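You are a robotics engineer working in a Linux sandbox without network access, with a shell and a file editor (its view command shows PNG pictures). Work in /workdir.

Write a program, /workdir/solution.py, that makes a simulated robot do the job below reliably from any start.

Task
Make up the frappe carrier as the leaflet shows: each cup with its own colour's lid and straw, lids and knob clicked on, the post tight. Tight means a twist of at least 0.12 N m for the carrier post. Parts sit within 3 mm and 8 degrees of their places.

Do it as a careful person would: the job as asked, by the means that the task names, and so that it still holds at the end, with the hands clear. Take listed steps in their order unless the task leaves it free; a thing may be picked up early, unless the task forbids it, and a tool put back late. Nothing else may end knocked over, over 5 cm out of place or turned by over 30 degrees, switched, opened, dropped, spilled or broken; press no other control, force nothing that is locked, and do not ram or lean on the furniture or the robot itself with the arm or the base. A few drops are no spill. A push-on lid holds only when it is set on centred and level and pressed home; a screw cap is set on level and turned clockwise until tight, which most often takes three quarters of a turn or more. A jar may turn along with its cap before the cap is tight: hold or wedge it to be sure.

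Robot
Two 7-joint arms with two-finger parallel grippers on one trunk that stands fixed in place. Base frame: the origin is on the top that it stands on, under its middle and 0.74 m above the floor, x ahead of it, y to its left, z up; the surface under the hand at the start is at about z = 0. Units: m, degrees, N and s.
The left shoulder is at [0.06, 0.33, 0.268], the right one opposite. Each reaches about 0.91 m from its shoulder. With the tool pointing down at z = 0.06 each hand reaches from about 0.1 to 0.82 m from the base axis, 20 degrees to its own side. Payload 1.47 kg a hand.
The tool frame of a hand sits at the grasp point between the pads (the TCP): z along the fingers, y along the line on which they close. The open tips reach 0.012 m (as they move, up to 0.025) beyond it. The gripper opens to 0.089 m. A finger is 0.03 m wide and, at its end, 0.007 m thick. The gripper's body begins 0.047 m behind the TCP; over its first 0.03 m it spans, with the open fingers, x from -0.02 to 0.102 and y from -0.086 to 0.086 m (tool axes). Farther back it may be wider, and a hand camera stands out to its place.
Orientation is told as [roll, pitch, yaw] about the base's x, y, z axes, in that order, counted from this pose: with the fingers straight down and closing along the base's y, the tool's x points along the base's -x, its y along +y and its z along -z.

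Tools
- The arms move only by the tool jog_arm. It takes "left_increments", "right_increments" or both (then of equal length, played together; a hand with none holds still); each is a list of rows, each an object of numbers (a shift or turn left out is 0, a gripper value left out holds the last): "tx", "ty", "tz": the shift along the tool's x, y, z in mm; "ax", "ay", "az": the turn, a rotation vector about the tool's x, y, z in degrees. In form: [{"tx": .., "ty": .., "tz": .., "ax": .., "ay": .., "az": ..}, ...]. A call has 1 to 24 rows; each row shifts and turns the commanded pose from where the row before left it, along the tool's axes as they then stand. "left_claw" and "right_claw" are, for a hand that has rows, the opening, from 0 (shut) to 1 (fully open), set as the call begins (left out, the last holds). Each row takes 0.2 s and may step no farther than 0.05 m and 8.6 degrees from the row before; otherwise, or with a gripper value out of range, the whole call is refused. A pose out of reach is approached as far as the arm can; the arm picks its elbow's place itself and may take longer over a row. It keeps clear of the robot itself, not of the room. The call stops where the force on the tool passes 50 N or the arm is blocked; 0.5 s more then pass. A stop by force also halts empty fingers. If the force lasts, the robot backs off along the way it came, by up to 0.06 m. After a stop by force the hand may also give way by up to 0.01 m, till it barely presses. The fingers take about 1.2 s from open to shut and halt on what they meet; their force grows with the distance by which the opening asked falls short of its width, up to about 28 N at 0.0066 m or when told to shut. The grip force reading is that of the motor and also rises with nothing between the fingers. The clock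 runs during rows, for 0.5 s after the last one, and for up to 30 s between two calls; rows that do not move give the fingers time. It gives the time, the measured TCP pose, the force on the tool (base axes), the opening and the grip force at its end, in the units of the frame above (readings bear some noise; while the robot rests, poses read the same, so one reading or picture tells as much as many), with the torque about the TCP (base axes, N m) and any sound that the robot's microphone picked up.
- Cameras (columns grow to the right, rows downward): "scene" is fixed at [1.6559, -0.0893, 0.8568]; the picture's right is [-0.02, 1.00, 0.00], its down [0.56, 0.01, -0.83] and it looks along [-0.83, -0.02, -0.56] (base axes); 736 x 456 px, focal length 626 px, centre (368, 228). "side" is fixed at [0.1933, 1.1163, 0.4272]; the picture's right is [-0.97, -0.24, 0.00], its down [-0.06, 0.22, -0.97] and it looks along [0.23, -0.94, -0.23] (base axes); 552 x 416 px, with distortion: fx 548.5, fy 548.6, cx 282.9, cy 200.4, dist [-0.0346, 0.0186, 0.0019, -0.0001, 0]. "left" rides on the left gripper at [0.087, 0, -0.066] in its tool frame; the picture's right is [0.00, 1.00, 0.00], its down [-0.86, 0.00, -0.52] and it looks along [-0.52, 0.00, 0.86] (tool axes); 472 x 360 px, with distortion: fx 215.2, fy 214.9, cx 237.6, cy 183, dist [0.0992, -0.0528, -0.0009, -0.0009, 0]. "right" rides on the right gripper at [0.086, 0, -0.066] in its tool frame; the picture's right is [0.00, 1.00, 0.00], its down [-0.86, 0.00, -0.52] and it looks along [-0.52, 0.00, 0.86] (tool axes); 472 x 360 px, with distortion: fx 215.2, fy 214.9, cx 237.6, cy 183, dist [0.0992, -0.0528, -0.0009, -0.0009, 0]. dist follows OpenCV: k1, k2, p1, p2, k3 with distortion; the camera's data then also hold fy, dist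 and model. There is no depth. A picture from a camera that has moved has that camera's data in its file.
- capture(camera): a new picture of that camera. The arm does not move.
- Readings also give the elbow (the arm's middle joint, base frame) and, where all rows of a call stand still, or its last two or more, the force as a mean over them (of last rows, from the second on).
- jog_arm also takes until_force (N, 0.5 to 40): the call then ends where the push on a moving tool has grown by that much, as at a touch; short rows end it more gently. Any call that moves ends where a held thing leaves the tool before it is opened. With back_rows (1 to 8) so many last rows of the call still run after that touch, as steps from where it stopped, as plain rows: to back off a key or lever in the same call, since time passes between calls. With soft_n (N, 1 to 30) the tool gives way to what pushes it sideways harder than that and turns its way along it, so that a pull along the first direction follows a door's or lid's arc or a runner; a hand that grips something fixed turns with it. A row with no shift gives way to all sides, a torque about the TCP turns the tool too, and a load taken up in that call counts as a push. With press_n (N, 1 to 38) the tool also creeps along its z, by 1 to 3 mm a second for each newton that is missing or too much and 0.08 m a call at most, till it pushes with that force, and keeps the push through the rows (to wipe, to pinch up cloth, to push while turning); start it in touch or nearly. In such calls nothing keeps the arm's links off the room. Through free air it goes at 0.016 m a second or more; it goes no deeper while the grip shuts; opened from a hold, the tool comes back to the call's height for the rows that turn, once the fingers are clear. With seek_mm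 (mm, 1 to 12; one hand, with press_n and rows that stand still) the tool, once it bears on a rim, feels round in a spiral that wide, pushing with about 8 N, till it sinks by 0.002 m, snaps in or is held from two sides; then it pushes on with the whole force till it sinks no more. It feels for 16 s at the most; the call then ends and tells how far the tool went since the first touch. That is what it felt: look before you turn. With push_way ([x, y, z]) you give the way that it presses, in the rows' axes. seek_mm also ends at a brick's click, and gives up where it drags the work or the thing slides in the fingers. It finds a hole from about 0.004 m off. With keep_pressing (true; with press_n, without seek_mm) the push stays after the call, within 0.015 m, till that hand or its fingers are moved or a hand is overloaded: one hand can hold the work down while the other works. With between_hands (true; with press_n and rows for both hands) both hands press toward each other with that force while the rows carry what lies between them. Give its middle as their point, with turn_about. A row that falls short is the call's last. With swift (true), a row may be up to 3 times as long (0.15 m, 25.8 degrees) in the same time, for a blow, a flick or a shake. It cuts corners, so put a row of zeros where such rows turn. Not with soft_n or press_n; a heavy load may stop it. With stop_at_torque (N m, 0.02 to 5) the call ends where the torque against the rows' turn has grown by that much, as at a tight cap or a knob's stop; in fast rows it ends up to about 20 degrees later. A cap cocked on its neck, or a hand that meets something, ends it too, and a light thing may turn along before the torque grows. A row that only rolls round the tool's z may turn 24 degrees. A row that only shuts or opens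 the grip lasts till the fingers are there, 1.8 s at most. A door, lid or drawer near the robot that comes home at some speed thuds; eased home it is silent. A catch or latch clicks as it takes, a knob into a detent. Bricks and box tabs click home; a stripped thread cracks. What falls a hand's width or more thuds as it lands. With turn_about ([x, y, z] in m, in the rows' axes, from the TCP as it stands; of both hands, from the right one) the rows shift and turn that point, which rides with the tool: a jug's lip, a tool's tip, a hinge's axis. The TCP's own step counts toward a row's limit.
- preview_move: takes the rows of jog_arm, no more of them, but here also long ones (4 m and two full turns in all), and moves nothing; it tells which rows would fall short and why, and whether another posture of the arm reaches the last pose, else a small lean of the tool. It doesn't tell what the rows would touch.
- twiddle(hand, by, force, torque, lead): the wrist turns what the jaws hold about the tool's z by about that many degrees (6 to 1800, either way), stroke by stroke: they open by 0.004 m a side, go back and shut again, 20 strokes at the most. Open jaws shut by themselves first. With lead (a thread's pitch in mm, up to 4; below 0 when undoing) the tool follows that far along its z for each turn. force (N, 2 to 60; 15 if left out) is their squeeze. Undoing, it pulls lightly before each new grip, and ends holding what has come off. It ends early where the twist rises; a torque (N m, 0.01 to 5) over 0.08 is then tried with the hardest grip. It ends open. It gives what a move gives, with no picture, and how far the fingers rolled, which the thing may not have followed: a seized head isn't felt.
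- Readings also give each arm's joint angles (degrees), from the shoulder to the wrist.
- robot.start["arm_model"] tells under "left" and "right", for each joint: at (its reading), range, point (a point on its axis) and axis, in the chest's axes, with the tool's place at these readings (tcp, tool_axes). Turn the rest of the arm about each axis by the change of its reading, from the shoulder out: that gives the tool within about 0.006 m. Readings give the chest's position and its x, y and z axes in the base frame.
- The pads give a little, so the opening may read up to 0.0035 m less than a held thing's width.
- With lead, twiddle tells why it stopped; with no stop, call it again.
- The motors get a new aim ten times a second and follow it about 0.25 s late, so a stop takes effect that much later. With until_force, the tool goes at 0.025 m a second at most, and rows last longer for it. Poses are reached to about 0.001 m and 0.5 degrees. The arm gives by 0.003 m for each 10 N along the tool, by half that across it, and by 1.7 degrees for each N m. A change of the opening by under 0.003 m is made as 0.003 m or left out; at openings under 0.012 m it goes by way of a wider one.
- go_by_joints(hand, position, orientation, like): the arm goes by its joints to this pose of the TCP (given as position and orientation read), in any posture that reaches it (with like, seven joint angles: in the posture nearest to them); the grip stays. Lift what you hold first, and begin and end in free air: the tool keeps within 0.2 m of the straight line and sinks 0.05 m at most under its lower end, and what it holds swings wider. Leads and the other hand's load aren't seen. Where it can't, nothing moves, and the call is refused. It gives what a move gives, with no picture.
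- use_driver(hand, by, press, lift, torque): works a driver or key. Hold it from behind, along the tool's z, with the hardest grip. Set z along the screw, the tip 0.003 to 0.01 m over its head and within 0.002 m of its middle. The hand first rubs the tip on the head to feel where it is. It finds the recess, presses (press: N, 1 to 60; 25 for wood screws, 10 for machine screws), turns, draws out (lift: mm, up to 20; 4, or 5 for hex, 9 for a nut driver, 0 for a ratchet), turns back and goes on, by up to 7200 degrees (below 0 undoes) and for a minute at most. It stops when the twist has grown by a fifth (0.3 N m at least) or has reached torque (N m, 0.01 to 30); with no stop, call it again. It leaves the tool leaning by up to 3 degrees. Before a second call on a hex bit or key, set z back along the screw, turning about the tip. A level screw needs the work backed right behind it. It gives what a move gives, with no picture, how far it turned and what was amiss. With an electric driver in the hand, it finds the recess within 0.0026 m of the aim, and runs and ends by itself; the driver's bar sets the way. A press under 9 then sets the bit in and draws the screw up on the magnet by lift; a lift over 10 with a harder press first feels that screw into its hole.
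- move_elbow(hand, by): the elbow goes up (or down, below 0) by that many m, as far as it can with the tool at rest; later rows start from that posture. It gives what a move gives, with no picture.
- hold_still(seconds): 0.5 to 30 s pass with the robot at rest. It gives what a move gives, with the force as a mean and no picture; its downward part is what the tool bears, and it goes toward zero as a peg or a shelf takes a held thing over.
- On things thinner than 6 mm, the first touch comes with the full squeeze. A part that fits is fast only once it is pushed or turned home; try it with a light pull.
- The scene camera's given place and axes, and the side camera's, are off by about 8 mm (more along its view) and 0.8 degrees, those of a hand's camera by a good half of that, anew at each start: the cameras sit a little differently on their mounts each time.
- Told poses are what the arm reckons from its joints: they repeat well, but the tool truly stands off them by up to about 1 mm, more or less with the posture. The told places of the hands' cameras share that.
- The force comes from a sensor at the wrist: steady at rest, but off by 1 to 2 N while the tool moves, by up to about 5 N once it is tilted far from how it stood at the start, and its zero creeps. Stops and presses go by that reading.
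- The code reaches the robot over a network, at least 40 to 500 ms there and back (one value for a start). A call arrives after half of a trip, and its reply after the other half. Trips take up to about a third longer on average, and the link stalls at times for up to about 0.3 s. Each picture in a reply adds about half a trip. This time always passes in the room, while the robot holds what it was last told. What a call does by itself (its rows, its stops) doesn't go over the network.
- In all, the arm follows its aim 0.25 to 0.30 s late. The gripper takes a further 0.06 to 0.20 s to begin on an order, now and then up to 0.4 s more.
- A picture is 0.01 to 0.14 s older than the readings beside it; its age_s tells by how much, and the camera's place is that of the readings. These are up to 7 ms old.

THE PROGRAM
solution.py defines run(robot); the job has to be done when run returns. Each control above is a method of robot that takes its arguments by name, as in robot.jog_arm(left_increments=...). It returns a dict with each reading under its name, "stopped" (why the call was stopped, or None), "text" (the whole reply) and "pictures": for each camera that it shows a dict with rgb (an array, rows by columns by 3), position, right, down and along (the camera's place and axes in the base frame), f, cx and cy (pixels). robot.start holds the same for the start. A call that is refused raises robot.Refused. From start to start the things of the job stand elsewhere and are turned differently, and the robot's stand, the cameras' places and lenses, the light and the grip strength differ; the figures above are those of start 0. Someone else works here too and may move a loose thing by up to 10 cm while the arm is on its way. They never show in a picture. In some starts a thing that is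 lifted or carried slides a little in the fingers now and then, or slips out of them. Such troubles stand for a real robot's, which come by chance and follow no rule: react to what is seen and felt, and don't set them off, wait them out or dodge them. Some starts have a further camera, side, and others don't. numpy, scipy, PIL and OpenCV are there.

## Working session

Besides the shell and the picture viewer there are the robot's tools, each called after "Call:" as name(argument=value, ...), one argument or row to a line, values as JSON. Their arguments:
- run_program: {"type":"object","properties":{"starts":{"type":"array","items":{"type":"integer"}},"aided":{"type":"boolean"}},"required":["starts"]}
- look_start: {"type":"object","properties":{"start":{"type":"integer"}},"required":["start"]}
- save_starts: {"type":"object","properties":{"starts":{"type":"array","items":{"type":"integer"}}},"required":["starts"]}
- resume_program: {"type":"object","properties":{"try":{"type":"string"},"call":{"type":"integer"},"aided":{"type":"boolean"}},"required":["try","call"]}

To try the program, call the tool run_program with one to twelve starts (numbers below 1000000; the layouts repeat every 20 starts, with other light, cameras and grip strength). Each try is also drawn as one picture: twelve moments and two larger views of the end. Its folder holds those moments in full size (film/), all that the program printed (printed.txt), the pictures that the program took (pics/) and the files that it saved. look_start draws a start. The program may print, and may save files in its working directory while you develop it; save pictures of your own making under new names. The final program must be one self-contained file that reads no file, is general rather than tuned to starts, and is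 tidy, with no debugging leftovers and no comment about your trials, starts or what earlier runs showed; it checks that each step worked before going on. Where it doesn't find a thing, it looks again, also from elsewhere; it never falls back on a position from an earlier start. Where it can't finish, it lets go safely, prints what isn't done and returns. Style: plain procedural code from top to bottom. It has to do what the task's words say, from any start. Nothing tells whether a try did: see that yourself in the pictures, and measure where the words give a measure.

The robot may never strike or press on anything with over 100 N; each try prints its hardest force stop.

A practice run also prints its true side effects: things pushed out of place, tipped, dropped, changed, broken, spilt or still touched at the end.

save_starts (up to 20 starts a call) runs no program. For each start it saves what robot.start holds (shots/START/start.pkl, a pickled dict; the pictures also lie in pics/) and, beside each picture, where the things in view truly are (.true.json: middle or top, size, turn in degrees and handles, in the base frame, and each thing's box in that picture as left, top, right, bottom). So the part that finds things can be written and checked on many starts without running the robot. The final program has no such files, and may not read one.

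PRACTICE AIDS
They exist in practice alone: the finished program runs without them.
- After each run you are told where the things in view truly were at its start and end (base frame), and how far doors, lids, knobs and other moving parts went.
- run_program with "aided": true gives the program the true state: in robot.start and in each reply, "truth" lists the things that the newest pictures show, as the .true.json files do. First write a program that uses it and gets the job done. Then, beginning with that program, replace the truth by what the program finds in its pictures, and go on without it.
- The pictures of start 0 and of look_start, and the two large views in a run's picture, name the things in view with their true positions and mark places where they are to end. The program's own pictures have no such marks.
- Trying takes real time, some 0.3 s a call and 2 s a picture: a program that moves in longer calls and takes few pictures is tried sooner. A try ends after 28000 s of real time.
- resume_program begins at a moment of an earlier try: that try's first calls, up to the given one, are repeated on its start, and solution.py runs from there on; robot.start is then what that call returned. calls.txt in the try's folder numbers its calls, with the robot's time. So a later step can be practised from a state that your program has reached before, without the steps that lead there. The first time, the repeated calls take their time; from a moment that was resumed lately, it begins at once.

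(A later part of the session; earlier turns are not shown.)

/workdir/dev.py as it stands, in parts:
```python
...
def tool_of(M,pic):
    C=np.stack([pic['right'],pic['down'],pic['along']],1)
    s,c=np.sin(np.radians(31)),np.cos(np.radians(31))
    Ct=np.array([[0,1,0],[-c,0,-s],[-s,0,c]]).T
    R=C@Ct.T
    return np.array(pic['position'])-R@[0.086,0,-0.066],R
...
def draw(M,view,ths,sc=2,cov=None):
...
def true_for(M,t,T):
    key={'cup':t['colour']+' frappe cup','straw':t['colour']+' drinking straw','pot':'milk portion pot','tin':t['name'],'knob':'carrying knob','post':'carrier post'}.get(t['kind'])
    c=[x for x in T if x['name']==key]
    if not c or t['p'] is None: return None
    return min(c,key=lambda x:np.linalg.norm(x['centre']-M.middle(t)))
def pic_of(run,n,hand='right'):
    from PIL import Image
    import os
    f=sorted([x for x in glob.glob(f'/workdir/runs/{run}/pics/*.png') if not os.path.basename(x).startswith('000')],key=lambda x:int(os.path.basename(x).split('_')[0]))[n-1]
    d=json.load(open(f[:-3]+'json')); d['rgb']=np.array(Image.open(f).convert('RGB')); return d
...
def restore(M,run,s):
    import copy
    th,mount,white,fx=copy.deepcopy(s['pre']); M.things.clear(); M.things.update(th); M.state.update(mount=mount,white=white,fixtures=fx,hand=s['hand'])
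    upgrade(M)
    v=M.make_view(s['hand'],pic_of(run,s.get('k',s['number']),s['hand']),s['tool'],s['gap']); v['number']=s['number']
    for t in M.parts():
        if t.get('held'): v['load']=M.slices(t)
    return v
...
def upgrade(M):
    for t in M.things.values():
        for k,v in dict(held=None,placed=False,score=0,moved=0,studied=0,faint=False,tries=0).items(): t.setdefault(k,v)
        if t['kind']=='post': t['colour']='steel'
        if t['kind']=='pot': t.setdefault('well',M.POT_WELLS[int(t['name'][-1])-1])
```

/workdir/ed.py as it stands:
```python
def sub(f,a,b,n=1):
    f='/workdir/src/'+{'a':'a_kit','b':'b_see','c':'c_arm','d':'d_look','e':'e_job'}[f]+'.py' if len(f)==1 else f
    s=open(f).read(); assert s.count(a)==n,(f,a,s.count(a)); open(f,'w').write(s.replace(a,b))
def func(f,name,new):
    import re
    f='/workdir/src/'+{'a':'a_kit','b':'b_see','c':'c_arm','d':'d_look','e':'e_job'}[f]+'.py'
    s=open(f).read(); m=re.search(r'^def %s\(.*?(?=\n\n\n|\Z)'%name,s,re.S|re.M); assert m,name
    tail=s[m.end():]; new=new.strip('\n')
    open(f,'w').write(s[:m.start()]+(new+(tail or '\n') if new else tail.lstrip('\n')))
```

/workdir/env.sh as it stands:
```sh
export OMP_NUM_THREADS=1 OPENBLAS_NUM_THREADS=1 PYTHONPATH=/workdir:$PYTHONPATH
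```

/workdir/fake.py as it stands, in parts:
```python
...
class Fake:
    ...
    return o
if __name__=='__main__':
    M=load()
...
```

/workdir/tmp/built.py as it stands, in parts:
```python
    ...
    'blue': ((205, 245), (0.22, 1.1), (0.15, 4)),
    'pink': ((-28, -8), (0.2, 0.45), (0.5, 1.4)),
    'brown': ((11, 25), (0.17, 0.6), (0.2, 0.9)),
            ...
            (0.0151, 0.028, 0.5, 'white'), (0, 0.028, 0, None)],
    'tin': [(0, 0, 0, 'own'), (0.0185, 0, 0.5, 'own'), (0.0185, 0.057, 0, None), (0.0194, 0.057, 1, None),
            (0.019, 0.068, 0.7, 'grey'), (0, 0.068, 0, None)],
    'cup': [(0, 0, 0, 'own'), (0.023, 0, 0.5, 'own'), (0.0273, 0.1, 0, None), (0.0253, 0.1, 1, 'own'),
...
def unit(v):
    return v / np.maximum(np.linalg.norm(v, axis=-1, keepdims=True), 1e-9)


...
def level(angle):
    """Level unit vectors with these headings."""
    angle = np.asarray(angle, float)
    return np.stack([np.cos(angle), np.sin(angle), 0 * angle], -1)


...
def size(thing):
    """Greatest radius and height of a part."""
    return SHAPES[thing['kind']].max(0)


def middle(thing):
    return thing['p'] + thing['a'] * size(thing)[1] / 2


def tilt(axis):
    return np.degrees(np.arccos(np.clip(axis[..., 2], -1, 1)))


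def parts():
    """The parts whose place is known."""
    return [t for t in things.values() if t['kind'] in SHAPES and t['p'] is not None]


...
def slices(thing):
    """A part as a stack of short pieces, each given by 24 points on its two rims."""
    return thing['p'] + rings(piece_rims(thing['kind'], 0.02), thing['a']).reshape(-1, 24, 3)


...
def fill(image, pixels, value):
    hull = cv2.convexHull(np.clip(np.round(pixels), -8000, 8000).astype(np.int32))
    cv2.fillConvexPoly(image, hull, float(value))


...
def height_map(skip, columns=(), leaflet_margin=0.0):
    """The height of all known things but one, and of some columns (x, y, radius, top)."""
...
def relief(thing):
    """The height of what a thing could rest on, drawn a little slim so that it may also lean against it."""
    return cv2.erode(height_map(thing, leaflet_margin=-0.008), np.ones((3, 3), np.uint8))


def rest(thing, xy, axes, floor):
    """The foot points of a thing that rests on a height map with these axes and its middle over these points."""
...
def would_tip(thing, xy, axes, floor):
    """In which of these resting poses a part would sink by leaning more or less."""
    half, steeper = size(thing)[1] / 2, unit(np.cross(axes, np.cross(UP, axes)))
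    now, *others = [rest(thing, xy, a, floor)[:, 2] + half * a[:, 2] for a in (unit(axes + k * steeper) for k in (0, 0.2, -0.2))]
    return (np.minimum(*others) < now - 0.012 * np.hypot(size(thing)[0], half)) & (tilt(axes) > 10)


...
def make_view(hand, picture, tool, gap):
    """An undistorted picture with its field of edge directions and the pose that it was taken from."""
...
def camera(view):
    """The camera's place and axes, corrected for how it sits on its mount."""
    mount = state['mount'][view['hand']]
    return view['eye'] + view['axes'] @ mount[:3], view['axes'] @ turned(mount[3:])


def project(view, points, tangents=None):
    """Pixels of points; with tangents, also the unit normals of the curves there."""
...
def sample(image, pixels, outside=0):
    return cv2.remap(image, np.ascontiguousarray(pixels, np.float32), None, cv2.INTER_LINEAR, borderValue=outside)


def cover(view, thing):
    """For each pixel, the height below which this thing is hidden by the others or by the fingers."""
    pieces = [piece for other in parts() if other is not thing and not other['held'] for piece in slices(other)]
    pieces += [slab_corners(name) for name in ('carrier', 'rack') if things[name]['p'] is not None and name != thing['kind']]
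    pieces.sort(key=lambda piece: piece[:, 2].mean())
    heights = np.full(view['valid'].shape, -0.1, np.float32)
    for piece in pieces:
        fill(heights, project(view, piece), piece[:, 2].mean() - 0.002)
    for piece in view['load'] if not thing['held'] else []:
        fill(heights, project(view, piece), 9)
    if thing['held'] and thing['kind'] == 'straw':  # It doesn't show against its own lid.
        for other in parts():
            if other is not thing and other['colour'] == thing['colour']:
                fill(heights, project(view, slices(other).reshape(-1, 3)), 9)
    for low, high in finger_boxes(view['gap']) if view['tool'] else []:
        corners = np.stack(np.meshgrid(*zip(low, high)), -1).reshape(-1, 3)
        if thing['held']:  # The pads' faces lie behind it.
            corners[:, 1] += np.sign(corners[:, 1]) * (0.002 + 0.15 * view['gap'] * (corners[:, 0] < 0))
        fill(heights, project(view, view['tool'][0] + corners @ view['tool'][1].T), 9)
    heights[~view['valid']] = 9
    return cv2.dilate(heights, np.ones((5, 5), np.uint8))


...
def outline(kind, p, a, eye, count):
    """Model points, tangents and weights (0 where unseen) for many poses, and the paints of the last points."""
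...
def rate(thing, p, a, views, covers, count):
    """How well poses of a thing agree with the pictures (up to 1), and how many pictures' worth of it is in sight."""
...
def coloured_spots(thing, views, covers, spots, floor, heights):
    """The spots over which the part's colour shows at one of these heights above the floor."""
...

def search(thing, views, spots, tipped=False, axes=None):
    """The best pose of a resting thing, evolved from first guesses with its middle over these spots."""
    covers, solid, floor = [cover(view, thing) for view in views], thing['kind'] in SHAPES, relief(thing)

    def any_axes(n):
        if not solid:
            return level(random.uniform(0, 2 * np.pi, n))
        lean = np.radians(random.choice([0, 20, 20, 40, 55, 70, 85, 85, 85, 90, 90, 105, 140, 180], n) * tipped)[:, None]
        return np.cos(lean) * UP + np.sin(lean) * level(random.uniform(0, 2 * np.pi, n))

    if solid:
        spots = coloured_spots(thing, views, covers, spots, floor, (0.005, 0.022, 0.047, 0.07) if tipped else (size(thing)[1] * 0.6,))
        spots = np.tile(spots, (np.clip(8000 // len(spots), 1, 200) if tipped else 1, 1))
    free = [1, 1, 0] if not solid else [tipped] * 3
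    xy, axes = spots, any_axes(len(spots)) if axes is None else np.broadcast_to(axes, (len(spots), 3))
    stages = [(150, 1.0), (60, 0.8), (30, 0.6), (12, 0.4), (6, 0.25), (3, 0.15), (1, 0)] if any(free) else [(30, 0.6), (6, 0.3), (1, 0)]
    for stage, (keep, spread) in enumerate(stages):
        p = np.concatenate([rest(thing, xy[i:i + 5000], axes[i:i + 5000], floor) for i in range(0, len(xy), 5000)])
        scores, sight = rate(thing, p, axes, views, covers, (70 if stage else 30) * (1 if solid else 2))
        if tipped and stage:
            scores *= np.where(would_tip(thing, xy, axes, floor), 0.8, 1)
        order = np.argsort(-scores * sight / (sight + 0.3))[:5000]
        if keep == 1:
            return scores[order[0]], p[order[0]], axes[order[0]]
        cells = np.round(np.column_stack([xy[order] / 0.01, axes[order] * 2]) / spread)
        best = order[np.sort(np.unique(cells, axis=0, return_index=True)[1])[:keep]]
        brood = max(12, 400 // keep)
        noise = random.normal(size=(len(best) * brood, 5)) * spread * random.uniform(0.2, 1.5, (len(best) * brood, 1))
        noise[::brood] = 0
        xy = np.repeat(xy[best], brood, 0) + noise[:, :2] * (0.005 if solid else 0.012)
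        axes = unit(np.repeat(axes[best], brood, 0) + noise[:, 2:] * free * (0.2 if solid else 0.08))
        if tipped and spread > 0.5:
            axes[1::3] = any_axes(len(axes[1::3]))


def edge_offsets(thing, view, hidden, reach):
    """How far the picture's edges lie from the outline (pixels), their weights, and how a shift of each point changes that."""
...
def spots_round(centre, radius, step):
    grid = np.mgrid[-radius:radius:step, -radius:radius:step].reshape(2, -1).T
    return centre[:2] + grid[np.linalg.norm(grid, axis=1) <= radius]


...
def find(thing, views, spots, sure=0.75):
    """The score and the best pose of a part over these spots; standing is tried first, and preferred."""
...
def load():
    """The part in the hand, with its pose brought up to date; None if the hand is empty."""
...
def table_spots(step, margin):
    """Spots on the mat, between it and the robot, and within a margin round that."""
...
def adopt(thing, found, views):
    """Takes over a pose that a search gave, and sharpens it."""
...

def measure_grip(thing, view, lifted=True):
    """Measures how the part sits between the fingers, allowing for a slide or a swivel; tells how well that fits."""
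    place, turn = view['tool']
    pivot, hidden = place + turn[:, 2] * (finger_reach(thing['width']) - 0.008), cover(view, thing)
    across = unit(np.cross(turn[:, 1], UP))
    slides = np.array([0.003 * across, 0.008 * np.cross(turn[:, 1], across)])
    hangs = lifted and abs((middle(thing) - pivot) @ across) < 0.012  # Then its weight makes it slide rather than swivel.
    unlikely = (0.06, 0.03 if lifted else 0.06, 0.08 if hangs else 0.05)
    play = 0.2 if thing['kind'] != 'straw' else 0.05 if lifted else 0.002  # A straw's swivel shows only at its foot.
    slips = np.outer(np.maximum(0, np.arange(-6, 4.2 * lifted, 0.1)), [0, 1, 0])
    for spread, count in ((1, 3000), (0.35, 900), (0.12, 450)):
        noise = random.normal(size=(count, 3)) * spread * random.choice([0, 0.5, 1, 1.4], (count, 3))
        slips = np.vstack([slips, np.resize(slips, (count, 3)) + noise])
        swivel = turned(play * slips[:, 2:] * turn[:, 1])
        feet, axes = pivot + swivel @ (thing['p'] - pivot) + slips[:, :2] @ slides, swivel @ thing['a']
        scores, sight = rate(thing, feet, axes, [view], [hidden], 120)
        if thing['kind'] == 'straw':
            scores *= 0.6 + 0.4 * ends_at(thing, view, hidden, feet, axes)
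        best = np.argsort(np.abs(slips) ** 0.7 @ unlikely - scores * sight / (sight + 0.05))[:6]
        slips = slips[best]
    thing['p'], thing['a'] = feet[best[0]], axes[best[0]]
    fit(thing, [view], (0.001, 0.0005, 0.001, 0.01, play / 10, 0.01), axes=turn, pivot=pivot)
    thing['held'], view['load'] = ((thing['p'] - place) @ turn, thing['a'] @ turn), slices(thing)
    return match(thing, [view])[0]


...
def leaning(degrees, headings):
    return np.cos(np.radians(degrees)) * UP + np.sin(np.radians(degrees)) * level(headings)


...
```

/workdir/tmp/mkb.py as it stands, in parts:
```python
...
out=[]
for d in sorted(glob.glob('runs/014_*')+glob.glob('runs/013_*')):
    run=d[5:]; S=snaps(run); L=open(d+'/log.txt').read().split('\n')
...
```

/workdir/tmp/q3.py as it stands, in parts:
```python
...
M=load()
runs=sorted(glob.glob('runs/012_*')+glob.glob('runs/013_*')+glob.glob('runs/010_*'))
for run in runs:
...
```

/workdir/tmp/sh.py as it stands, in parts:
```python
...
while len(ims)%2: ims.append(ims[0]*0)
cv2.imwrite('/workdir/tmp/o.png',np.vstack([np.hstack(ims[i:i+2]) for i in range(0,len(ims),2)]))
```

```bash
cd /workdir; . ./env.sh; cat > tmp/bench.py <<'EOF'
from fake import *
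import copy,functools
C=pickle.load(open('/workdir/tmp/bench.pkl','rb'))
snaps=functools.lru_cache(2)(snaps)
def setup(M,c):
    s=c['s']; th,mount,white,fx=copy.deepcopy(s['pre']); M.things.clear(); M.things.update(th); upgrade(M)
    r=Fake(int(c['run'].split('start')[1])%20)
    M.state.update(mount=mount,white=white,fixtures=fx,hand='right',robot=r,reply=r.start,count=s['number'],barred=[])
    V=[]
    for i in (2,1,0):
        p=pic_of(c['run'],s.get('k',s['number'])-i); v=M.make_view('right',p,tool_of(M,p),0.0887); v['number']=s['number']-i; V.append(v)
    M.state['views']=V
    return M.things[c['name']],V
def true_of(M,c,t):
    key={'cup':t['colour']+' frappe cup','straw':t['colour']+' drinking straw','pot':'milk portion pot','tin':t['name'],'knob':'carrying knob','post':'carrier post'}.get(t['kind'])
    for s in [c['s']]+[s for s in snaps(c['run']) if c['n']<s['n']<c['n']+25 and s['what']!='measure_grip']:
        q=[x for x in s['truth'] if x['name']==key]
        if t['kind']=='pot': q=[x for x in q if not any(o is not t and o['kind']=='pot' and np.linalg.norm(M.middle(o)-x['centre'])<0.012 for o in M.parts())]
        if q:
            ref=t.get('last') if t['p'] is None else t['p']
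            return min(q,key=lambda x:np.linalg.norm(x['centre']-ref))
def at_truth(M,t,V,q):
    ax=M.leaning(q['tilt'],np.radians(np.arange(0,360,4))); rng=np.random.default_rng(0); cov=[M.cover(v,t) for v in V]
    c=np.array(q['centre'])+[0.001,0,0.0005]; p=c-ax*M.size(t)[1]/2; sc,si=M.rate(t,p,ax,V,cov,70); b=np.argmax(sc)
    ax=M.unit(ax[b]+rng.normal(size=(600,3))*0.02); p=c+rng.normal(size=(600,3))*0.001-ax*M.size(t)[1]/2; sc,si=M.rate(t,p,ax,V,cov,70); b=np.argmax(sc)
    return sc[b],p[b],ax[b],si[b]
def one(M,i):
    c=C[i]; t,V=setup(M,c); q=true_of(M,c,t)
    if not q: return None
    centre=t['last'] if c['what']=='seek' else M.middle(t); far=np.linalg.norm((q['centre']-centre)[:2])
    if far>(0.2 if c['what']=='seek' else 0.03): return None
    st=at_truth(M,t,V,q); t0=time.process_time()
    if c['what']=='seek':
        spots=M.table_spots(0.004,0.1); f=M.find(t,V,spots[np.linalg.norm(spots-centre[:2],axis=1)<0.2],1)
    else: f=M.find(t,V,M.spots_round(centre,0.03,0.003),1)
    M.adopt(t,f,V); e=np.linalg.norm(M.middle(t)-q['centre']); ang=np.degrees(np.arccos(min(1,t['a']@st[2])))
    return dict(i=i,run=c['run'],name=c['name'],what=c['what'],n=c['n'],true=st[0],sight=st[3],score=f[0],err=e*1000,ang=ang,tilt=q['tilt'],got=M.tilt(t['a']),z=M.middle(t)[2],cpu=time.process_time()-t0)
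def show(r): return f"{r['i']:3d} {r['run'][1:3]}_{r['run'][9:]:2s} {r['what']:5s} {r['n']:3d} {r['name']:11s} tt {r['tilt']:3.0f} true {r['true']:.2f}/{r['sight']:.1f} | {r['score']:.2f} err {r['err']:3.0f} ang {r['ang']:3.0f} tilt {r['got']:3.0f} z {r['z']*1000:.0f}"
def bad(r): return r['err']>4 or r['ang']>10 or r['score']<0.46
M=None
def work(i):
    global M
    cv2.setNumThreads(1); M=M or load()
    return one(M,i)
if __name__=='__main__':
    from multiprocessing import Pool
    ids=eval(sys.argv[2]) if sys.argv[2:] else range(len(C))
    R=[r for r in Pool(2).map(work,list(ids),4) if r]; pickle.dump(R,open(f'/workdir/tmp/b_{sys.argv[1]}.pkl','wb'))
    for r in R:
        if bad(r) or sys.argv[3:]: print(show(r))
    print(len(R),'cases',sum(map(bad,R)),'bad; cpu',np.mean([r['cpu'] for r in R]))
EOF
time python3 tmp/bench.py base "[i for i,c in enumerate(C) if c['run'][:3]=='014' and c['name'].split()[-1] not in ('lid',) and (c['what']=='seek' or c['name'].split()[-1] in ('tin','knob'))]"
```

```text
 81 14_12 seek  212 milk pot 2  tt  83 true 0.53/3.0 | 0.61 err   3 ang  85 tilt   0 z 13
 84 14_12 seek  372 milk pot 4  tt  83 true 0.60/3.0 | 0.61 err   3 ang  82 tilt   0 z 21
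 86 14_12 seek  433 sugar tin   tt  90 true 0.53/2.2 | 0.39 err  11 ang  17 tilt  73 z 38
 87 14_12 seek  494 sugar tin   tt  90 true 0.39/2.9 | 0.39 err   1 ang   1 tilt  91 z 28
109 14_12 study 447 sugar tin   tt  90 true 0.39/2.8 | 0.39 err   1 ang   1 tilt  90 z 28
110 14_12 study 455 sugar tin   tt  90 true 0.40/2.8 | 0.42 err   1 ang   2 tilt  91 z 27
113 14_12 study 508 sugar tin   tt  90 true 0.45/2.9 | 0.45 err   1 ang   1 tilt  91 z 28
122 14_14 seek  242 milk pot 2  tt  83 true 0.45/2.9 | 0.69 err 188 ang  86 tilt 165 z 52
157 14_15 seek  467 milk pot 4  tt  83 true 0.41/3.0 | 0.58 err   4 ang  77 tilt   8 z 25
198 14_16 seek  425 sugar tin   tt  90 true 0.21/2.5 | 0.26 err   5 ang  24 tilt  92 z 27
215 14_16 study 453 sugar tin   tt  90 true 0.31/2.6 | 0.29 err  11 ang 173 tilt  91 z 28
249 14_17 study 451 coffee tin  tt   0 true 0.74/2.3 | 0.23 err  49 ang  15 tilt  15 z 85
272 14_18 study 291 sugar tin   tt  90 true 0.21/2.5 | 0.25 err  23 ang  79 tilt  11 z 44
273 14_18 study 314 sugar tin   tt  90 true 0.27/2.5 | 0.29 err  20 ang  56 tilt  84 z 30
274 14_18 study 323 sugar tin   tt  90 true 0.26/2.5 | 0.30 err  31 ang  96 tilt  41 z 54
275 14_18 study 348 sugar tin   tt  90 true 0.18/2.4 | 0.27 err  27 ang  72 tilt  34 z 47
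276 14_18 study 357 sugar tin   tt  90 true 0.26/2.5 | 0.28 err  20 ang  91 tilt  11 z 45
277 14_18 study 383 sugar tin   tt  90 true 0.40/2.4 | 0.42 err   1 ang   2 tilt  91 z 27
278 14_18 study 392 sugar tin   tt  90 true 0.33/2.4 | 0.35 err   1 ang   3 tilt  91 z 27
292 14_19 seek  508 milk pot 4  tt   0 true 0.67/2.6 | 0.69 err 146 ang 174 tilt 174 z 51
303 14_19 study  98 knob        tt 180 true 0.51/2.2 | 0.53 err   5 ang 177 tilt   0 z 32
304 14_19 study 184 knob        tt 180 true 0.62/3.0 | 0.53 err  13 ang 176 tilt   5 z 194
326 14_28 seek   44 post        tt  90 true 0.58/3.0 | 0.59 err   7 ang   1 tilt  89 z 9
328 14_28 seek  198 milk pot 3  tt  83 true 0.48/3.0 | 0.56 err   4 ang  82 tilt   0 z 13
329 14_28 seek  235 milk pot 3  tt  83 true 0.49/3.0 | 0.54 err   4 ang  85 tilt   0 z 13
373 14_29 seek  524 milk pot 4  tt  83 true 0.39/2.8 | 0.69 err 208 ang  83 tilt   0 z 23
403 14_30 seek  377 milk pot 3  tt   0 true 0.68/0.6 | 0.56 err 180 ang 153 tilt 153 z 89
404 14_30 seek  417 milk pot 4  tt   0 true 0.75/3.0 | 0.80 err  87 ang   1 tilt   0 z 15
405 14_30 seek  464 sugar tin   tt  90 true 0.27/2.5 | 0.27 err   1 ang   3 tilt  89 z 27
424 14_30 study 506 sugar tin   tt  90 true 0.23/2.8 | 0.33 err   8 ang   4 tilt  87 z 27
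426 14_30 study 562 coffee tin  tt   0 true 0.44/1.9 | 0.33 err  55 ang  49 tilt  47 z 77
436 14_31 seek  289 milk pot 2  tt  83 true 0.55/2.2 | 0.62 err   3 ang  86 tilt   0 z 30
437 14_31 seek  331 milk pot 3  tt  83 true 0.52/2.8 | 0.55 err   1 ang 174 tilt  91 z 24
438 14_31 seek  362 milk pot 3  tt  83 true 0.48/2.7 | 0.55 err   4 ang  82 tilt   0 z 21
457 14_31 study 549 coffee tin  tt  90 true 0.28/3.0 | 0.40 err  10 ang  37 tilt  90 z 20
461 14_31 study 623 coffee tin  tt  90 true 0.38/3.0 | 0.41 err  10 ang   3 tilt  91 z 20
473 14_42 seek  665 blue cup    tt  88 true 0.66/3.0 | 0.56 err  16 ang  25 tilt 106 z 38
160 cases 37 bad; cpu 2.341132530331251
real	3m35.130s
user	6m56.226s
sys	0m1.886s
```

```bash
cd /workdir; . ./env.sh; cat > tmp/dec.py <<'EOF'
sys_path=__import__('sys').path.insert(0,'/workdir/tmp')
from bench import *
M=load(); ims=[]
def parts_of(M,t,V,p,a):
    o=''
    for v in V:
        pts,tan,w,paints=M.outline(t['kind'],p[None],a[None],M.camera(v)[0],100); px,nr=M.project(v,pts,tan); shown=(w*(M.sample(M.cover(v,t),px,9)<pts[...,2]))[0]; n=len(shown)-len(paints)
        f=M.sample(v['edges'],px[:,:n])[0]; u,vv=nr[0,:n].T; e=(shown[:n]*(f[:,0]*(u*u-vv*vv)+f[:,1]*2*u*vv)).sum()/(shown[:n].sum()+1e-6)
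        col=(M.sample(v['image'],px[:,n:])+8)/(M.state['white']['right']+8); hsv=cv2.cvtColor(col.astype(np.float32),cv2.COLOR_RGB2HSV)[0]; hsv[:,0]=(hsv[:,0]+60)%360-60
        o+=f'\n   e {e:.2f} '+' '.join(f'{pn[0]}{h:.0f}/{s:.2f}/{b:.2f}' for pn,(h,s,b),k in zip(paints,hsv,shown[n:]) if k>0.3)
    return o
for i in map(int,sys.argv[1:]):
    c=C[i]; t,V=setup(M,c); q=true_of(M,c,t); sc,p,a,_=at_truth(M,t,V,q); print(i,c['name'],'%.2f'%sc,parts_of(M,t,V,p,a))
    t['p'],t['a']=p,a
    for v in V:
        cpx=M.project(v,M.middle(t)[None])[0]; o=draw(M,v,[t],4); o=cv2.copyMakeBorder(o,400,400,400,400,0); x,y=(np.clip(cpx,0,[472,360])*4+400).astype(int); ims.append(cv2.resize(o[y-200:y+200,x-200:x+200],(240,240),interpolation=cv2.INTER_AREA)); cv2.putText(ims[-1],str(i),(3,16),0,0.55,(0,255,255),2)
while len(ims)%6: ims.append(ims[0]*0)
cv2.imwrite('/workdir/tmp/o.png',np.vstack([np.hstack(ims[i:i+6]) for i in range(0,len(ims),6)]))
EOF
python3 tmp/dec.py 109 215 273 424 457 426 122 373
```

```text
109 sugar tin 0.39 
   e 0.22 o-17/0.34/0.92 o-20/0.32/1.36 o-20/0.28/1.32 o-20/0.28/1.32
   e 0.53 o-23/0.31/1.55 o-22/0.32/1.57 o-22/0.28/1.62 o-21/0.29/1.63 g186/0.02/0.64 g167/0.03/0.58 g205/0.03/0.71
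   e 0.49 o-18/0.32/1.09 o-18/0.31/0.98 o-17/0.32/1.13 o-21/0.33/1.25 o-22/0.30/1.52 o-22/0.32/1.50 o-21/0.32/1.51
215 sugar tin 0.31 
   e 0.33 o-27/0.31/1.50 o-28/0.29/1.72 o-30/0.30/1.66 o-26/0.31/1.60
   e 0.45 o-28/0.31/1.48 o-28/0.30/1.45 o-28/0.30/1.51 o-27/0.30/1.50 g238/0.03/0.79 g-36/0.01/0.68
   e 0.42 o-12/0.32/0.89 o-17/0.27/0.78 o-14/0.29/0.80 o-28/0.30/1.53 o-22/0.34/1.34 o-31/0.22/1.61 o-32/0.22/1.62
273 sugar tin 0.27 
   e 0.21 o-23/0.30/1.55 o-17/0.32/1.24 o-24/0.25/1.53
   e 0.40 o-23/0.31/1.40 o-23/0.31/1.36 o-35/0.16/1.65 o-32/0.18/1.58 g-18/0.26/0.88 g-21/0.24/0.76 g-21/0.28/0.88
   e 0.27 o-22/0.31/1.46 o-24/0.26/1.64 o-24/0.29/1.62 o-26/0.28/1.64
424 sugar tin 0.23 
   e 0.34 o-29/0.28/1.33 o-38/0.22/1.51 o-36/0.27/1.42 o-35/0.26/1.46 g205/0.09/0.70 g201/0.08/0.69 g195/0.08/0.80
   e 0.27 o-28/0.30/0.84 o-32/0.28/1.25 o-33/0.29/1.33
   e 0.28 o-31/0.31/1.16 o-34/0.28/1.29 o-33/0.28/1.26 o-35/0.28/1.31
457 coffee tin 0.28 
   e 0.03 o36/0.31/0.83 o33/0.35/0.86 o23/0.42/0.50 o15/0.29/0.65 o12/0.24/0.81 o14/0.24/0.85 o18/0.33/0.76
   e 0.10 o21/0.40/0.65 o17/0.23/0.80 o12/0.17/0.85 o15/0.27/0.65
   e 0.09 o21/0.46/0.51 o12/0.17/0.77 o12/0.16/0.82 o18/0.36/0.65
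426 coffee tin 0.44 
   e 0.59 o-1/0.10/0.47 o17/0.18/0.47 o15/0.18/0.46 o17/0.22/0.47
   e 0.55 o12/0.16/0.36 o-9/0.39/0.33 o4/0.35/0.39 o9/0.42/0.42
   e 0.57 o33/0.51/0.31 o15/0.35/0.34 o21/0.39/0.28 o20/0.45/0.30
122 milk pot 2 0.45 
   e 0.70 o79/0.02/1.26 o207/0.02/1.55 o206/0.02/1.43 o207/0.01/1.42
   e 0.38 o45/0.03/0.75 o30/0.01/0.63 o35/0.03/0.66 o204/0.03/1.59 o202/0.03/1.63 o198/0.03/1.63 o201/0.03/1.63
   e 0.49 o209/0.02/1.57 o207/0.03/1.62 o200/0.03/1.64 o202/0.03/1.63 w78/0.02/1.07 w180/0.01/0.93 w45/0.05/1.02
373 milk pot 4 0.39 
   e 0.16 o186/0.01/0.76 o193/0.02/0.51 o203/0.01/0.86 o211/0.02/1.07 o217/0.04/1.25 o225/0.03/1.22 o213/0.03/1.16
   e 0.24 o177/0.01/1.15 o206/0.02/1.35 o213/0.02/1.39 o214/0.02/1.41 w217/0.01/1.22 w209/0.01/1.11 w220/0.02/1.30
   e 0.20 o217/0.02/1.42 o-22/0.11/0.84 o240/0.02/1.56 o226/0.03/1.64 w229/0.02/1.51 w216/0.02/1.35 w236/0.03/1.20
```

View /workdir/tmp/o.png

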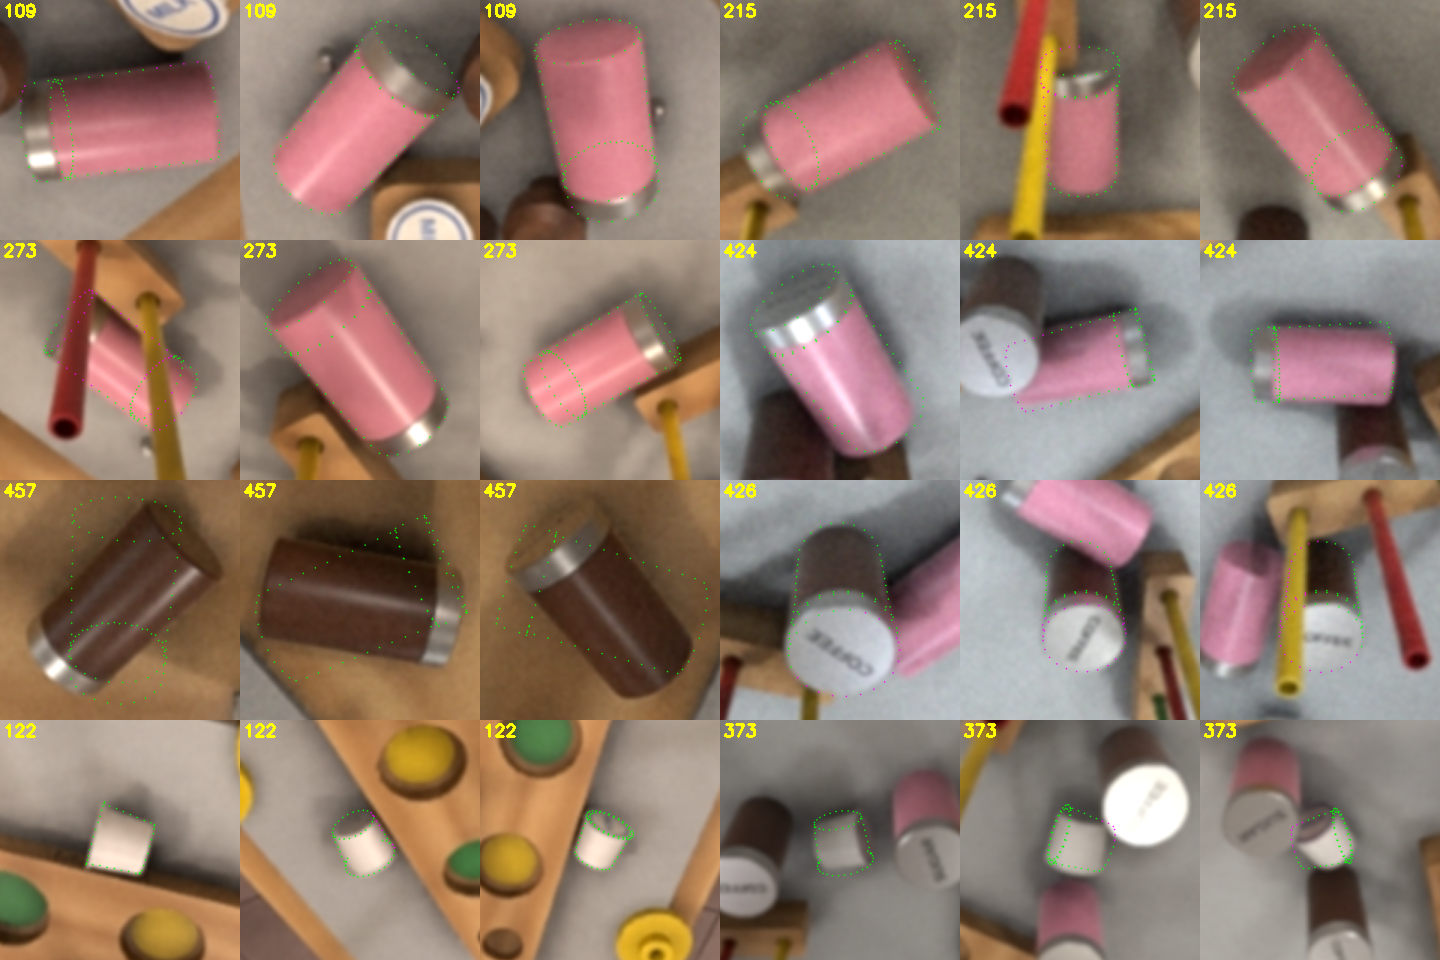

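```bash
cd /workdir; . ./env.sh; cat > tmp/hsv.py <<'EOF'
from fake import *
import copy
M=load(); D={}
for d in sorted(glob.glob('runs/014_*')+glob.glob('runs/013_*')+glob.glob('runs/012_*')):
    run=d[5:]; S=snaps(run); seen=set()
    for j,s in enumerate(S):
        if s['number'] in seen or s['hand']!='right' or not s['truth']: continue
        seen.add(s['number'])
        want=[x for x in s['truth'] if x['name'] in('sugar tin','coffee tin','carrying knob') and (x['tilt']>45 or j%4==0)]
        if not want: continue
        try: v=restore(M,run,s)
        except Exception as e: continue
        for x in want:
            t=M.things[x['name'].replace('carrying ','')]
            if t['held']: continue
            c=np.array(x['centre'])
            if t['kind']=='knob' and x['tilt']<45: c=c+[0,0,0.006]
            pts=c+np.random.default_rng(j).normal(size=(1,5,3))*0.005
            if t['kind']=='tin' and x['tilt']<45:
                to=M.unit((v['eye']-c)*[1,1,0]); 
                if M.unit(v['eye']-c)[2]>0.9: continue
                pts=c+0.0185*to+np.outer([-0.015,-0.008,0,0.005,0.01],M.UP)[None]
            px=M.project(v,pts); ok=(M.sample(M.cover(v,t),px,9)<pts[...,2])[0]
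            col=(M.sample(v['image'],px)+8)/(M.state['white']['right']+8); hsv=cv2.cvtColor(col.astype(np.float32),cv2.COLOR_RGB2HSV)[0]; hsv[:,0]=(hsv[:,0]+60)%360-60
            if ok.all() and np.linalg.norm(c-v['eye'])<0.45: D.setdefault((x['name'],x['tilt']>45),[]).append(np.r_[np.median(hsv,0),int(run.split('start')[1])])
pickle.dump(D,open('tmp/hsv.pkl','wb'))
for k,a in sorted(D.items()):
    a=np.array(a); print(k,len(a)); print(np.percentile(a[:,:3],[1,3,10,50,90,97,99],axis=0).T.round(2))
EOF
time python3 tmp/hsv.py
```

```text
('carrying knob', False) 98
[[14.15 15.95 18.46 20.39 22.32 22.93 23.4 ]
 [ 0.18  0.2   0.25  0.33  0.4   0.45  0.5 ]
 [ 0.31  0.38  0.45  0.69  0.79  0.82  0.86]]
('carrying knob', True) 71
[[16.42 18.72 19.71 21.96 23.2  24.51 26.15]
 [ 0.23  0.29  0.31  0.39  0.46  0.5   0.53]
 [ 0.36  0.4   0.44  0.58  0.68  0.76  0.84]]
('coffee tin', False) 185
[[10.96 13.02 16.13 18.96 25.04 26.53 28.17]
 [ 0.21  0.24  0.29  0.39  0.54  0.57  0.6 ]
 [ 0.29  0.31  0.35  0.42  0.48  0.64  0.83]]
('coffee tin', True) 51
[[ 9.48 11.35 15.15 18.09 20.28 20.86 21.14]
 [ 0.11  0.18  0.24  0.37  0.44  0.46  0.48]
 [ 0.45  0.48  0.52  0.64  0.75  0.86  0.88]]
('sugar tin', False) 160
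[[-41.69 -36.46 -26.78 -15.39  -6.15  -0.6    0.76]
 [  0.26   0.28   0.3    0.33   0.37   0.38   0.39]
 [  0.67   0.7    0.75   0.91   1.17   1.33   1.47]]
('sugar tin', True) 85
[[-33.36 -32.42 -29.69 -23.41 -17.92  -7.56  76.87]
 [  0.11   0.19   0.25   0.29   0.33   0.33   0.33]
 [  0.66   0.68   1.12   1.43   1.62   1.68   1.84]]
real	1m16.199s
user	1m18.601s
sys	0m1.890s
```

```bash
cd /workdir; . ./env.sh; cp -r src tmp/src_ctx8; cat > tmp/x.py <<'EOF'
from ed import *
sub('a',"'pink': ((-28, -8), (0.2, 0.45), (0.5, 1.4)),","'pink': ((-36, -6), (0.2, 0.42), (0.55, 1.75)),")
sub('a',"""(0.0185, 0.057, 0, None), (0.0194, 0.057, 1, None),
            (0.019, 0.068, 0.7, 'grey'), (0, 0.068, 0, None)],""","""(0.0185, 0.057, 0, None), (0.0194, 0.057, 1, 'steel'),
            (0.019, 0.068, 0.7, 'steel'), (0, 0.068, 0, None)],""")
func('a','relief','''def relief(thing, slim=1):
    """The height of what a thing could rest on, drawn slimmer by so many cells so that it may also lean against it."""
    return cv2.erode(height_map(thing, leaflet_margin=-0.008), np.ones((2 * slim + 1,) * 2, np.uint8))
''')
sub('b',"""    if thing['held'] and thing['kind'] == 'straw':  # It doesn't show against its own lid.
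        for other in parts():
            if other is not thing and other['colour'] == thing['colour']:
                fill(heights, project(view, slices(other).reshape(-1, 3)), 9)
""","""    for other in parts():  # A part can't be told from what looks like it, whichever is in front.
        same_colour = thing['kind'] == 'straw' and thing['held'] and other['colour'] == thing['colour']
        both_pale = thing['kind'] in ('pot', 'post') and other['kind'] in ('pot', 'post', 'tin') and not thing['held']
        if other is not thing and not other['held'] and (same_colour or both_pale):
            fill(heights, project(view, slices(other).reshape(-1, 3)), 9)
""")
func('b','search','''def search(thing, views, spots, tipped=False, axes=None):
    """The best pose of a resting thing, evolved from first guesses with its middle over these spots."""
    covers, solid, floors = [cover(view, thing) for view in views], thing['kind'] in SHAPES, (relief(thing, 3), relief(thing))

    def any_axes(n):
        if not solid:
            return level(random.uniform(0, 2 * np.pi, n))
        lean = np.radians(random.choice([0, 20, 20, 40, 55, 70, 85, 85, 85, 90, 90, 105, 140, 180], n) * tipped)[:, None]
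        return np.cos(lean) * UP + np.sin(lean) * level(random.uniform(0, 2 * np.pi, n))

    if solid:
        spots = coloured_spots(thing, views, covers, spots, floors[1], (0.005, 0.022, 0.047, 0.07) if tipped else (size(thing)[1] * 0.6,))
        spots = np.tile(spots, (np.clip(8000 // len(spots), 1, 200) if tipped else 1, 1))
    free = [1, 1, 0] if not solid else [tipped] * 3
    xy, axes = spots, any_axes(len(spots)) if axes is None else np.broadcast_to(axes, (len(spots), 3))
    stages = [(150, 1.0), (60, 0.8), (30, 0.6), (12, 0.4), (6, 0.25), (3, 0.15), (1, 0)] if any(free) else [(30, 0.6), (6, 0.3), (1, 0)]
    for stage, (keep, spread) in enumerate(stages):
        low, p = (np.concatenate([rest(thing, xy[i:i + 5000], axes[i:i + 5000], floor) for i in range(0, len(xy), 5000)]) for floor in floors)
        p[:, 2] = np.where(random.random(len(p)) < 0.5, low[:, 2], p[:, 2]) if not stage else np.clip(z, low[:, 2], p[:, 2])
        scores, sight = rate(thing, p, axes, views, covers, (70 if stage else 30) * (1 if solid else 2))
        if tipped and stage:
            scores *= np.where(would_tip(thing, xy, axes, floors[0]) & would_tip(thing, xy, axes, floors[1]), 0.8, 1)
        order = np.argsort(-scores * sight / (sight + 0.3))[:5000]
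        if keep == 1:
            return scores[order[0]] * min(1, sight[order[0]] / 0.4), p[order[0]], axes[order[0]]
        cells = np.round(np.column_stack([xy[order] / 0.01, axes[order] * 2]) / spread)
        best = order[np.sort(np.unique(cells, axis=0, return_index=True)[1])[:keep]]
        brood = max(12, 400 // keep)
        noise = random.normal(size=(len(best) * brood, 6)) * spread * random.uniform(0.2, 1.5, (len(best) * brood, 1))
        noise[::brood] = 0
        xy = np.repeat(xy[best], brood, 0) + noise[:, :2] * (0.005 if solid else 0.012)
        z = np.repeat(p[best, 2], brood) + noise[:, 2] * 0.008
        axes = unit(np.repeat(axes[best], brood, 0) + noise[:, 3:] * free * (0.2 if solid else 0.08))
        if tipped and spread > 0.5:
            axes[1::3] = any_axes(len(axes[1::3]))
''')
EOF
python3 tmp/x.py; time python3 tmp/bench.py b1 "[i for i,c in enumerate(C) if c['run'][:3]=='014' and c['name'].split()[-1] not in ('lid',) and (c['what']=='seek' or c['name'].split()[-1] in ('tin','knob'))]"
```

```text
 81 14_12 seek  212 milk pot 2  tt  83 true 0.53/3.0 | 0.61 err   3 ang  85 tilt   0 z 13
 84 14_12 seek  372 milk pot 4  tt  83 true 0.60/3.0 | 0.61 err   3 ang  82 tilt   0 z 21
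 86 14_12 seek  433 sugar tin   tt  90 true 0.56/2.2 | 0.40 err   4 ang  10 tilt  89 z 28
122 14_14 seek  242 milk pot 2  tt  83 true 0.45/2.9 | 0.57 err   3 ang  85 tilt   0 z 21
157 14_15 seek  467 milk pot 4  tt  83 true 0.41/3.0 | 0.59 err   4 ang  77 tilt   9 z 25
249 14_17 study 451 coffee tin  tt   0 true 0.74/2.3 | 0.67 err   6 ang   0 tilt   0 z 48
303 14_19 study  98 knob        tt 180 true 0.51/2.2 | 0.54 err   5 ang 177 tilt   0 z 32
304 14_19 study 184 knob        tt 180 true 0.62/3.0 | 0.54 err  14 ang 177 tilt   4 z 193
326 14_28 seek   44 post        tt  90 true 0.58/3.0 | 0.58 err   7 ang   2 tilt  89 z 10
328 14_28 seek  198 milk pot 3  tt  83 true 0.48/3.0 | 0.56 err   4 ang  82 tilt   0 z 13
329 14_28 seek  235 milk pot 3  tt  83 true 0.49/3.0 | 0.54 err   4 ang  85 tilt   0 z 13
373 14_29 seek  524 milk pot 4  tt  83 true 0.40/2.6 | 0.69 err 208 ang  82 tilt   0 z 23
403 14_30 seek  377 milk pot 3  tt   0 true 0.57/0.3 | 0.45 err  99 ang  87 tilt  88 z 24
404 14_30 seek  417 milk pot 4  tt   0 true 0.75/3.0 | 0.80 err  87 ang   1 tilt   0 z 15
426 14_30 study 562 coffee tin  tt   0 true 0.53/2.0 | 0.32 err  54 ang  42 tilt  42 z 78
436 14_31 seek  289 milk pot 2  tt  83 true 0.55/2.2 | 0.62 err   3 ang  86 tilt   0 z 30
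437 14_31 seek  331 milk pot 3  tt  83 true 0.52/2.8 | 0.57 err   4 ang  92 tilt 173 z 22
438 14_31 seek  362 milk pot 3  tt  83 true 0.48/2.7 | 0.55 err   4 ang  82 tilt   0 z 21
160 cases 18 bad; cpu 2.7125209398374994
real	4m6.649s
user	7m56.035s
sys	0m2.512s
```

```bash
cd /workdir; . ./env.sh; grep -n "both_pale\|slim=1" src/*.py | head; cat > tmp/dec2.py <<'EOF'
sys_path=__import__('sys').path.insert(0,'/workdir/tmp')
from bench import *
M=load(); ims=[]
for i in map(int,sys.argv[1:]):
    r=one(M,i); print(show(r)); t=M.things[r['name']]; V=M.state['views']
    for v in V:
        cpx=M.project(v,M.middle(t)[None])[0]; o=draw(M,v,M.parts(),3); o=cv2.copyMakeBorder(o,400,400,400,400,0); x,y=(np.clip(cpx,0,[472,360])*3+400).astype(int); ims.append(cv2.resize(o[y-200:y+200,x-200:x+200],(240,240),interpolation=cv2.INTER_AREA)); cv2.putText(ims[-1],str(i),(3,16),0,0.55,(0,255,255),2)
while len(ims)%6: ims.append(ims[0]*0)
cv2.imwrite('/workdir/tmp/o.png',np.vstack([np.hstack(ims[i:i+6]) for i in range(0,len(ims),6)]))
EOF
python3 tmp/dec2.py 373 404 426 303 304 249 84 328
```

```text
src/a_kit.py:246:def relief(thing, slim=1):
src/b_see.py:56:        both_pale = thing['kind'] in ('pot', 'post') and other['kind'] in ('pot', 'post', 'tin') and not thing['held']
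src/b_see.py:57:        if other is not thing and not other['held'] and (same_colour or both_pale):
373 14_29 seek  524 milk pot 4  tt  83 true 0.40/2.6 | 0.67 err 208 ang  82 tilt   0 z 22
404 14_30 seek  417 milk pot 4  tt   0 true 0.75/3.0 | 0.80 err  87 ang   1 tilt   0 z 15
426 14_30 study 562 coffee tin  tt   0 true 0.53/2.0 | 0.29 err   9 ang   0 tilt   0 z 50
303 14_19 study  98 knob        tt 180 true 0.51/2.2 | 0.54 err   5 ang 177 tilt   0 z 32
304 14_19 study 184 knob        tt 180 true 0.62/3.0 | 0.53 err  14 ang 178 tilt   2 z 193
249 14_17 study 451 coffee tin  tt   0 true 0.74/2.3 | 0.62 err   1 ang 180 tilt 180 z 43
 84 14_12 seek  372 milk pot 4  tt  83 true 0.60/3.0 | 0.61 err   3 ang  82 tilt   0 z 21
328 14_28 seek  198 milk pot 3  tt  83 true 0.48/3.0 | 0.56 err   4 ang  82 tilt   0 z 13
```

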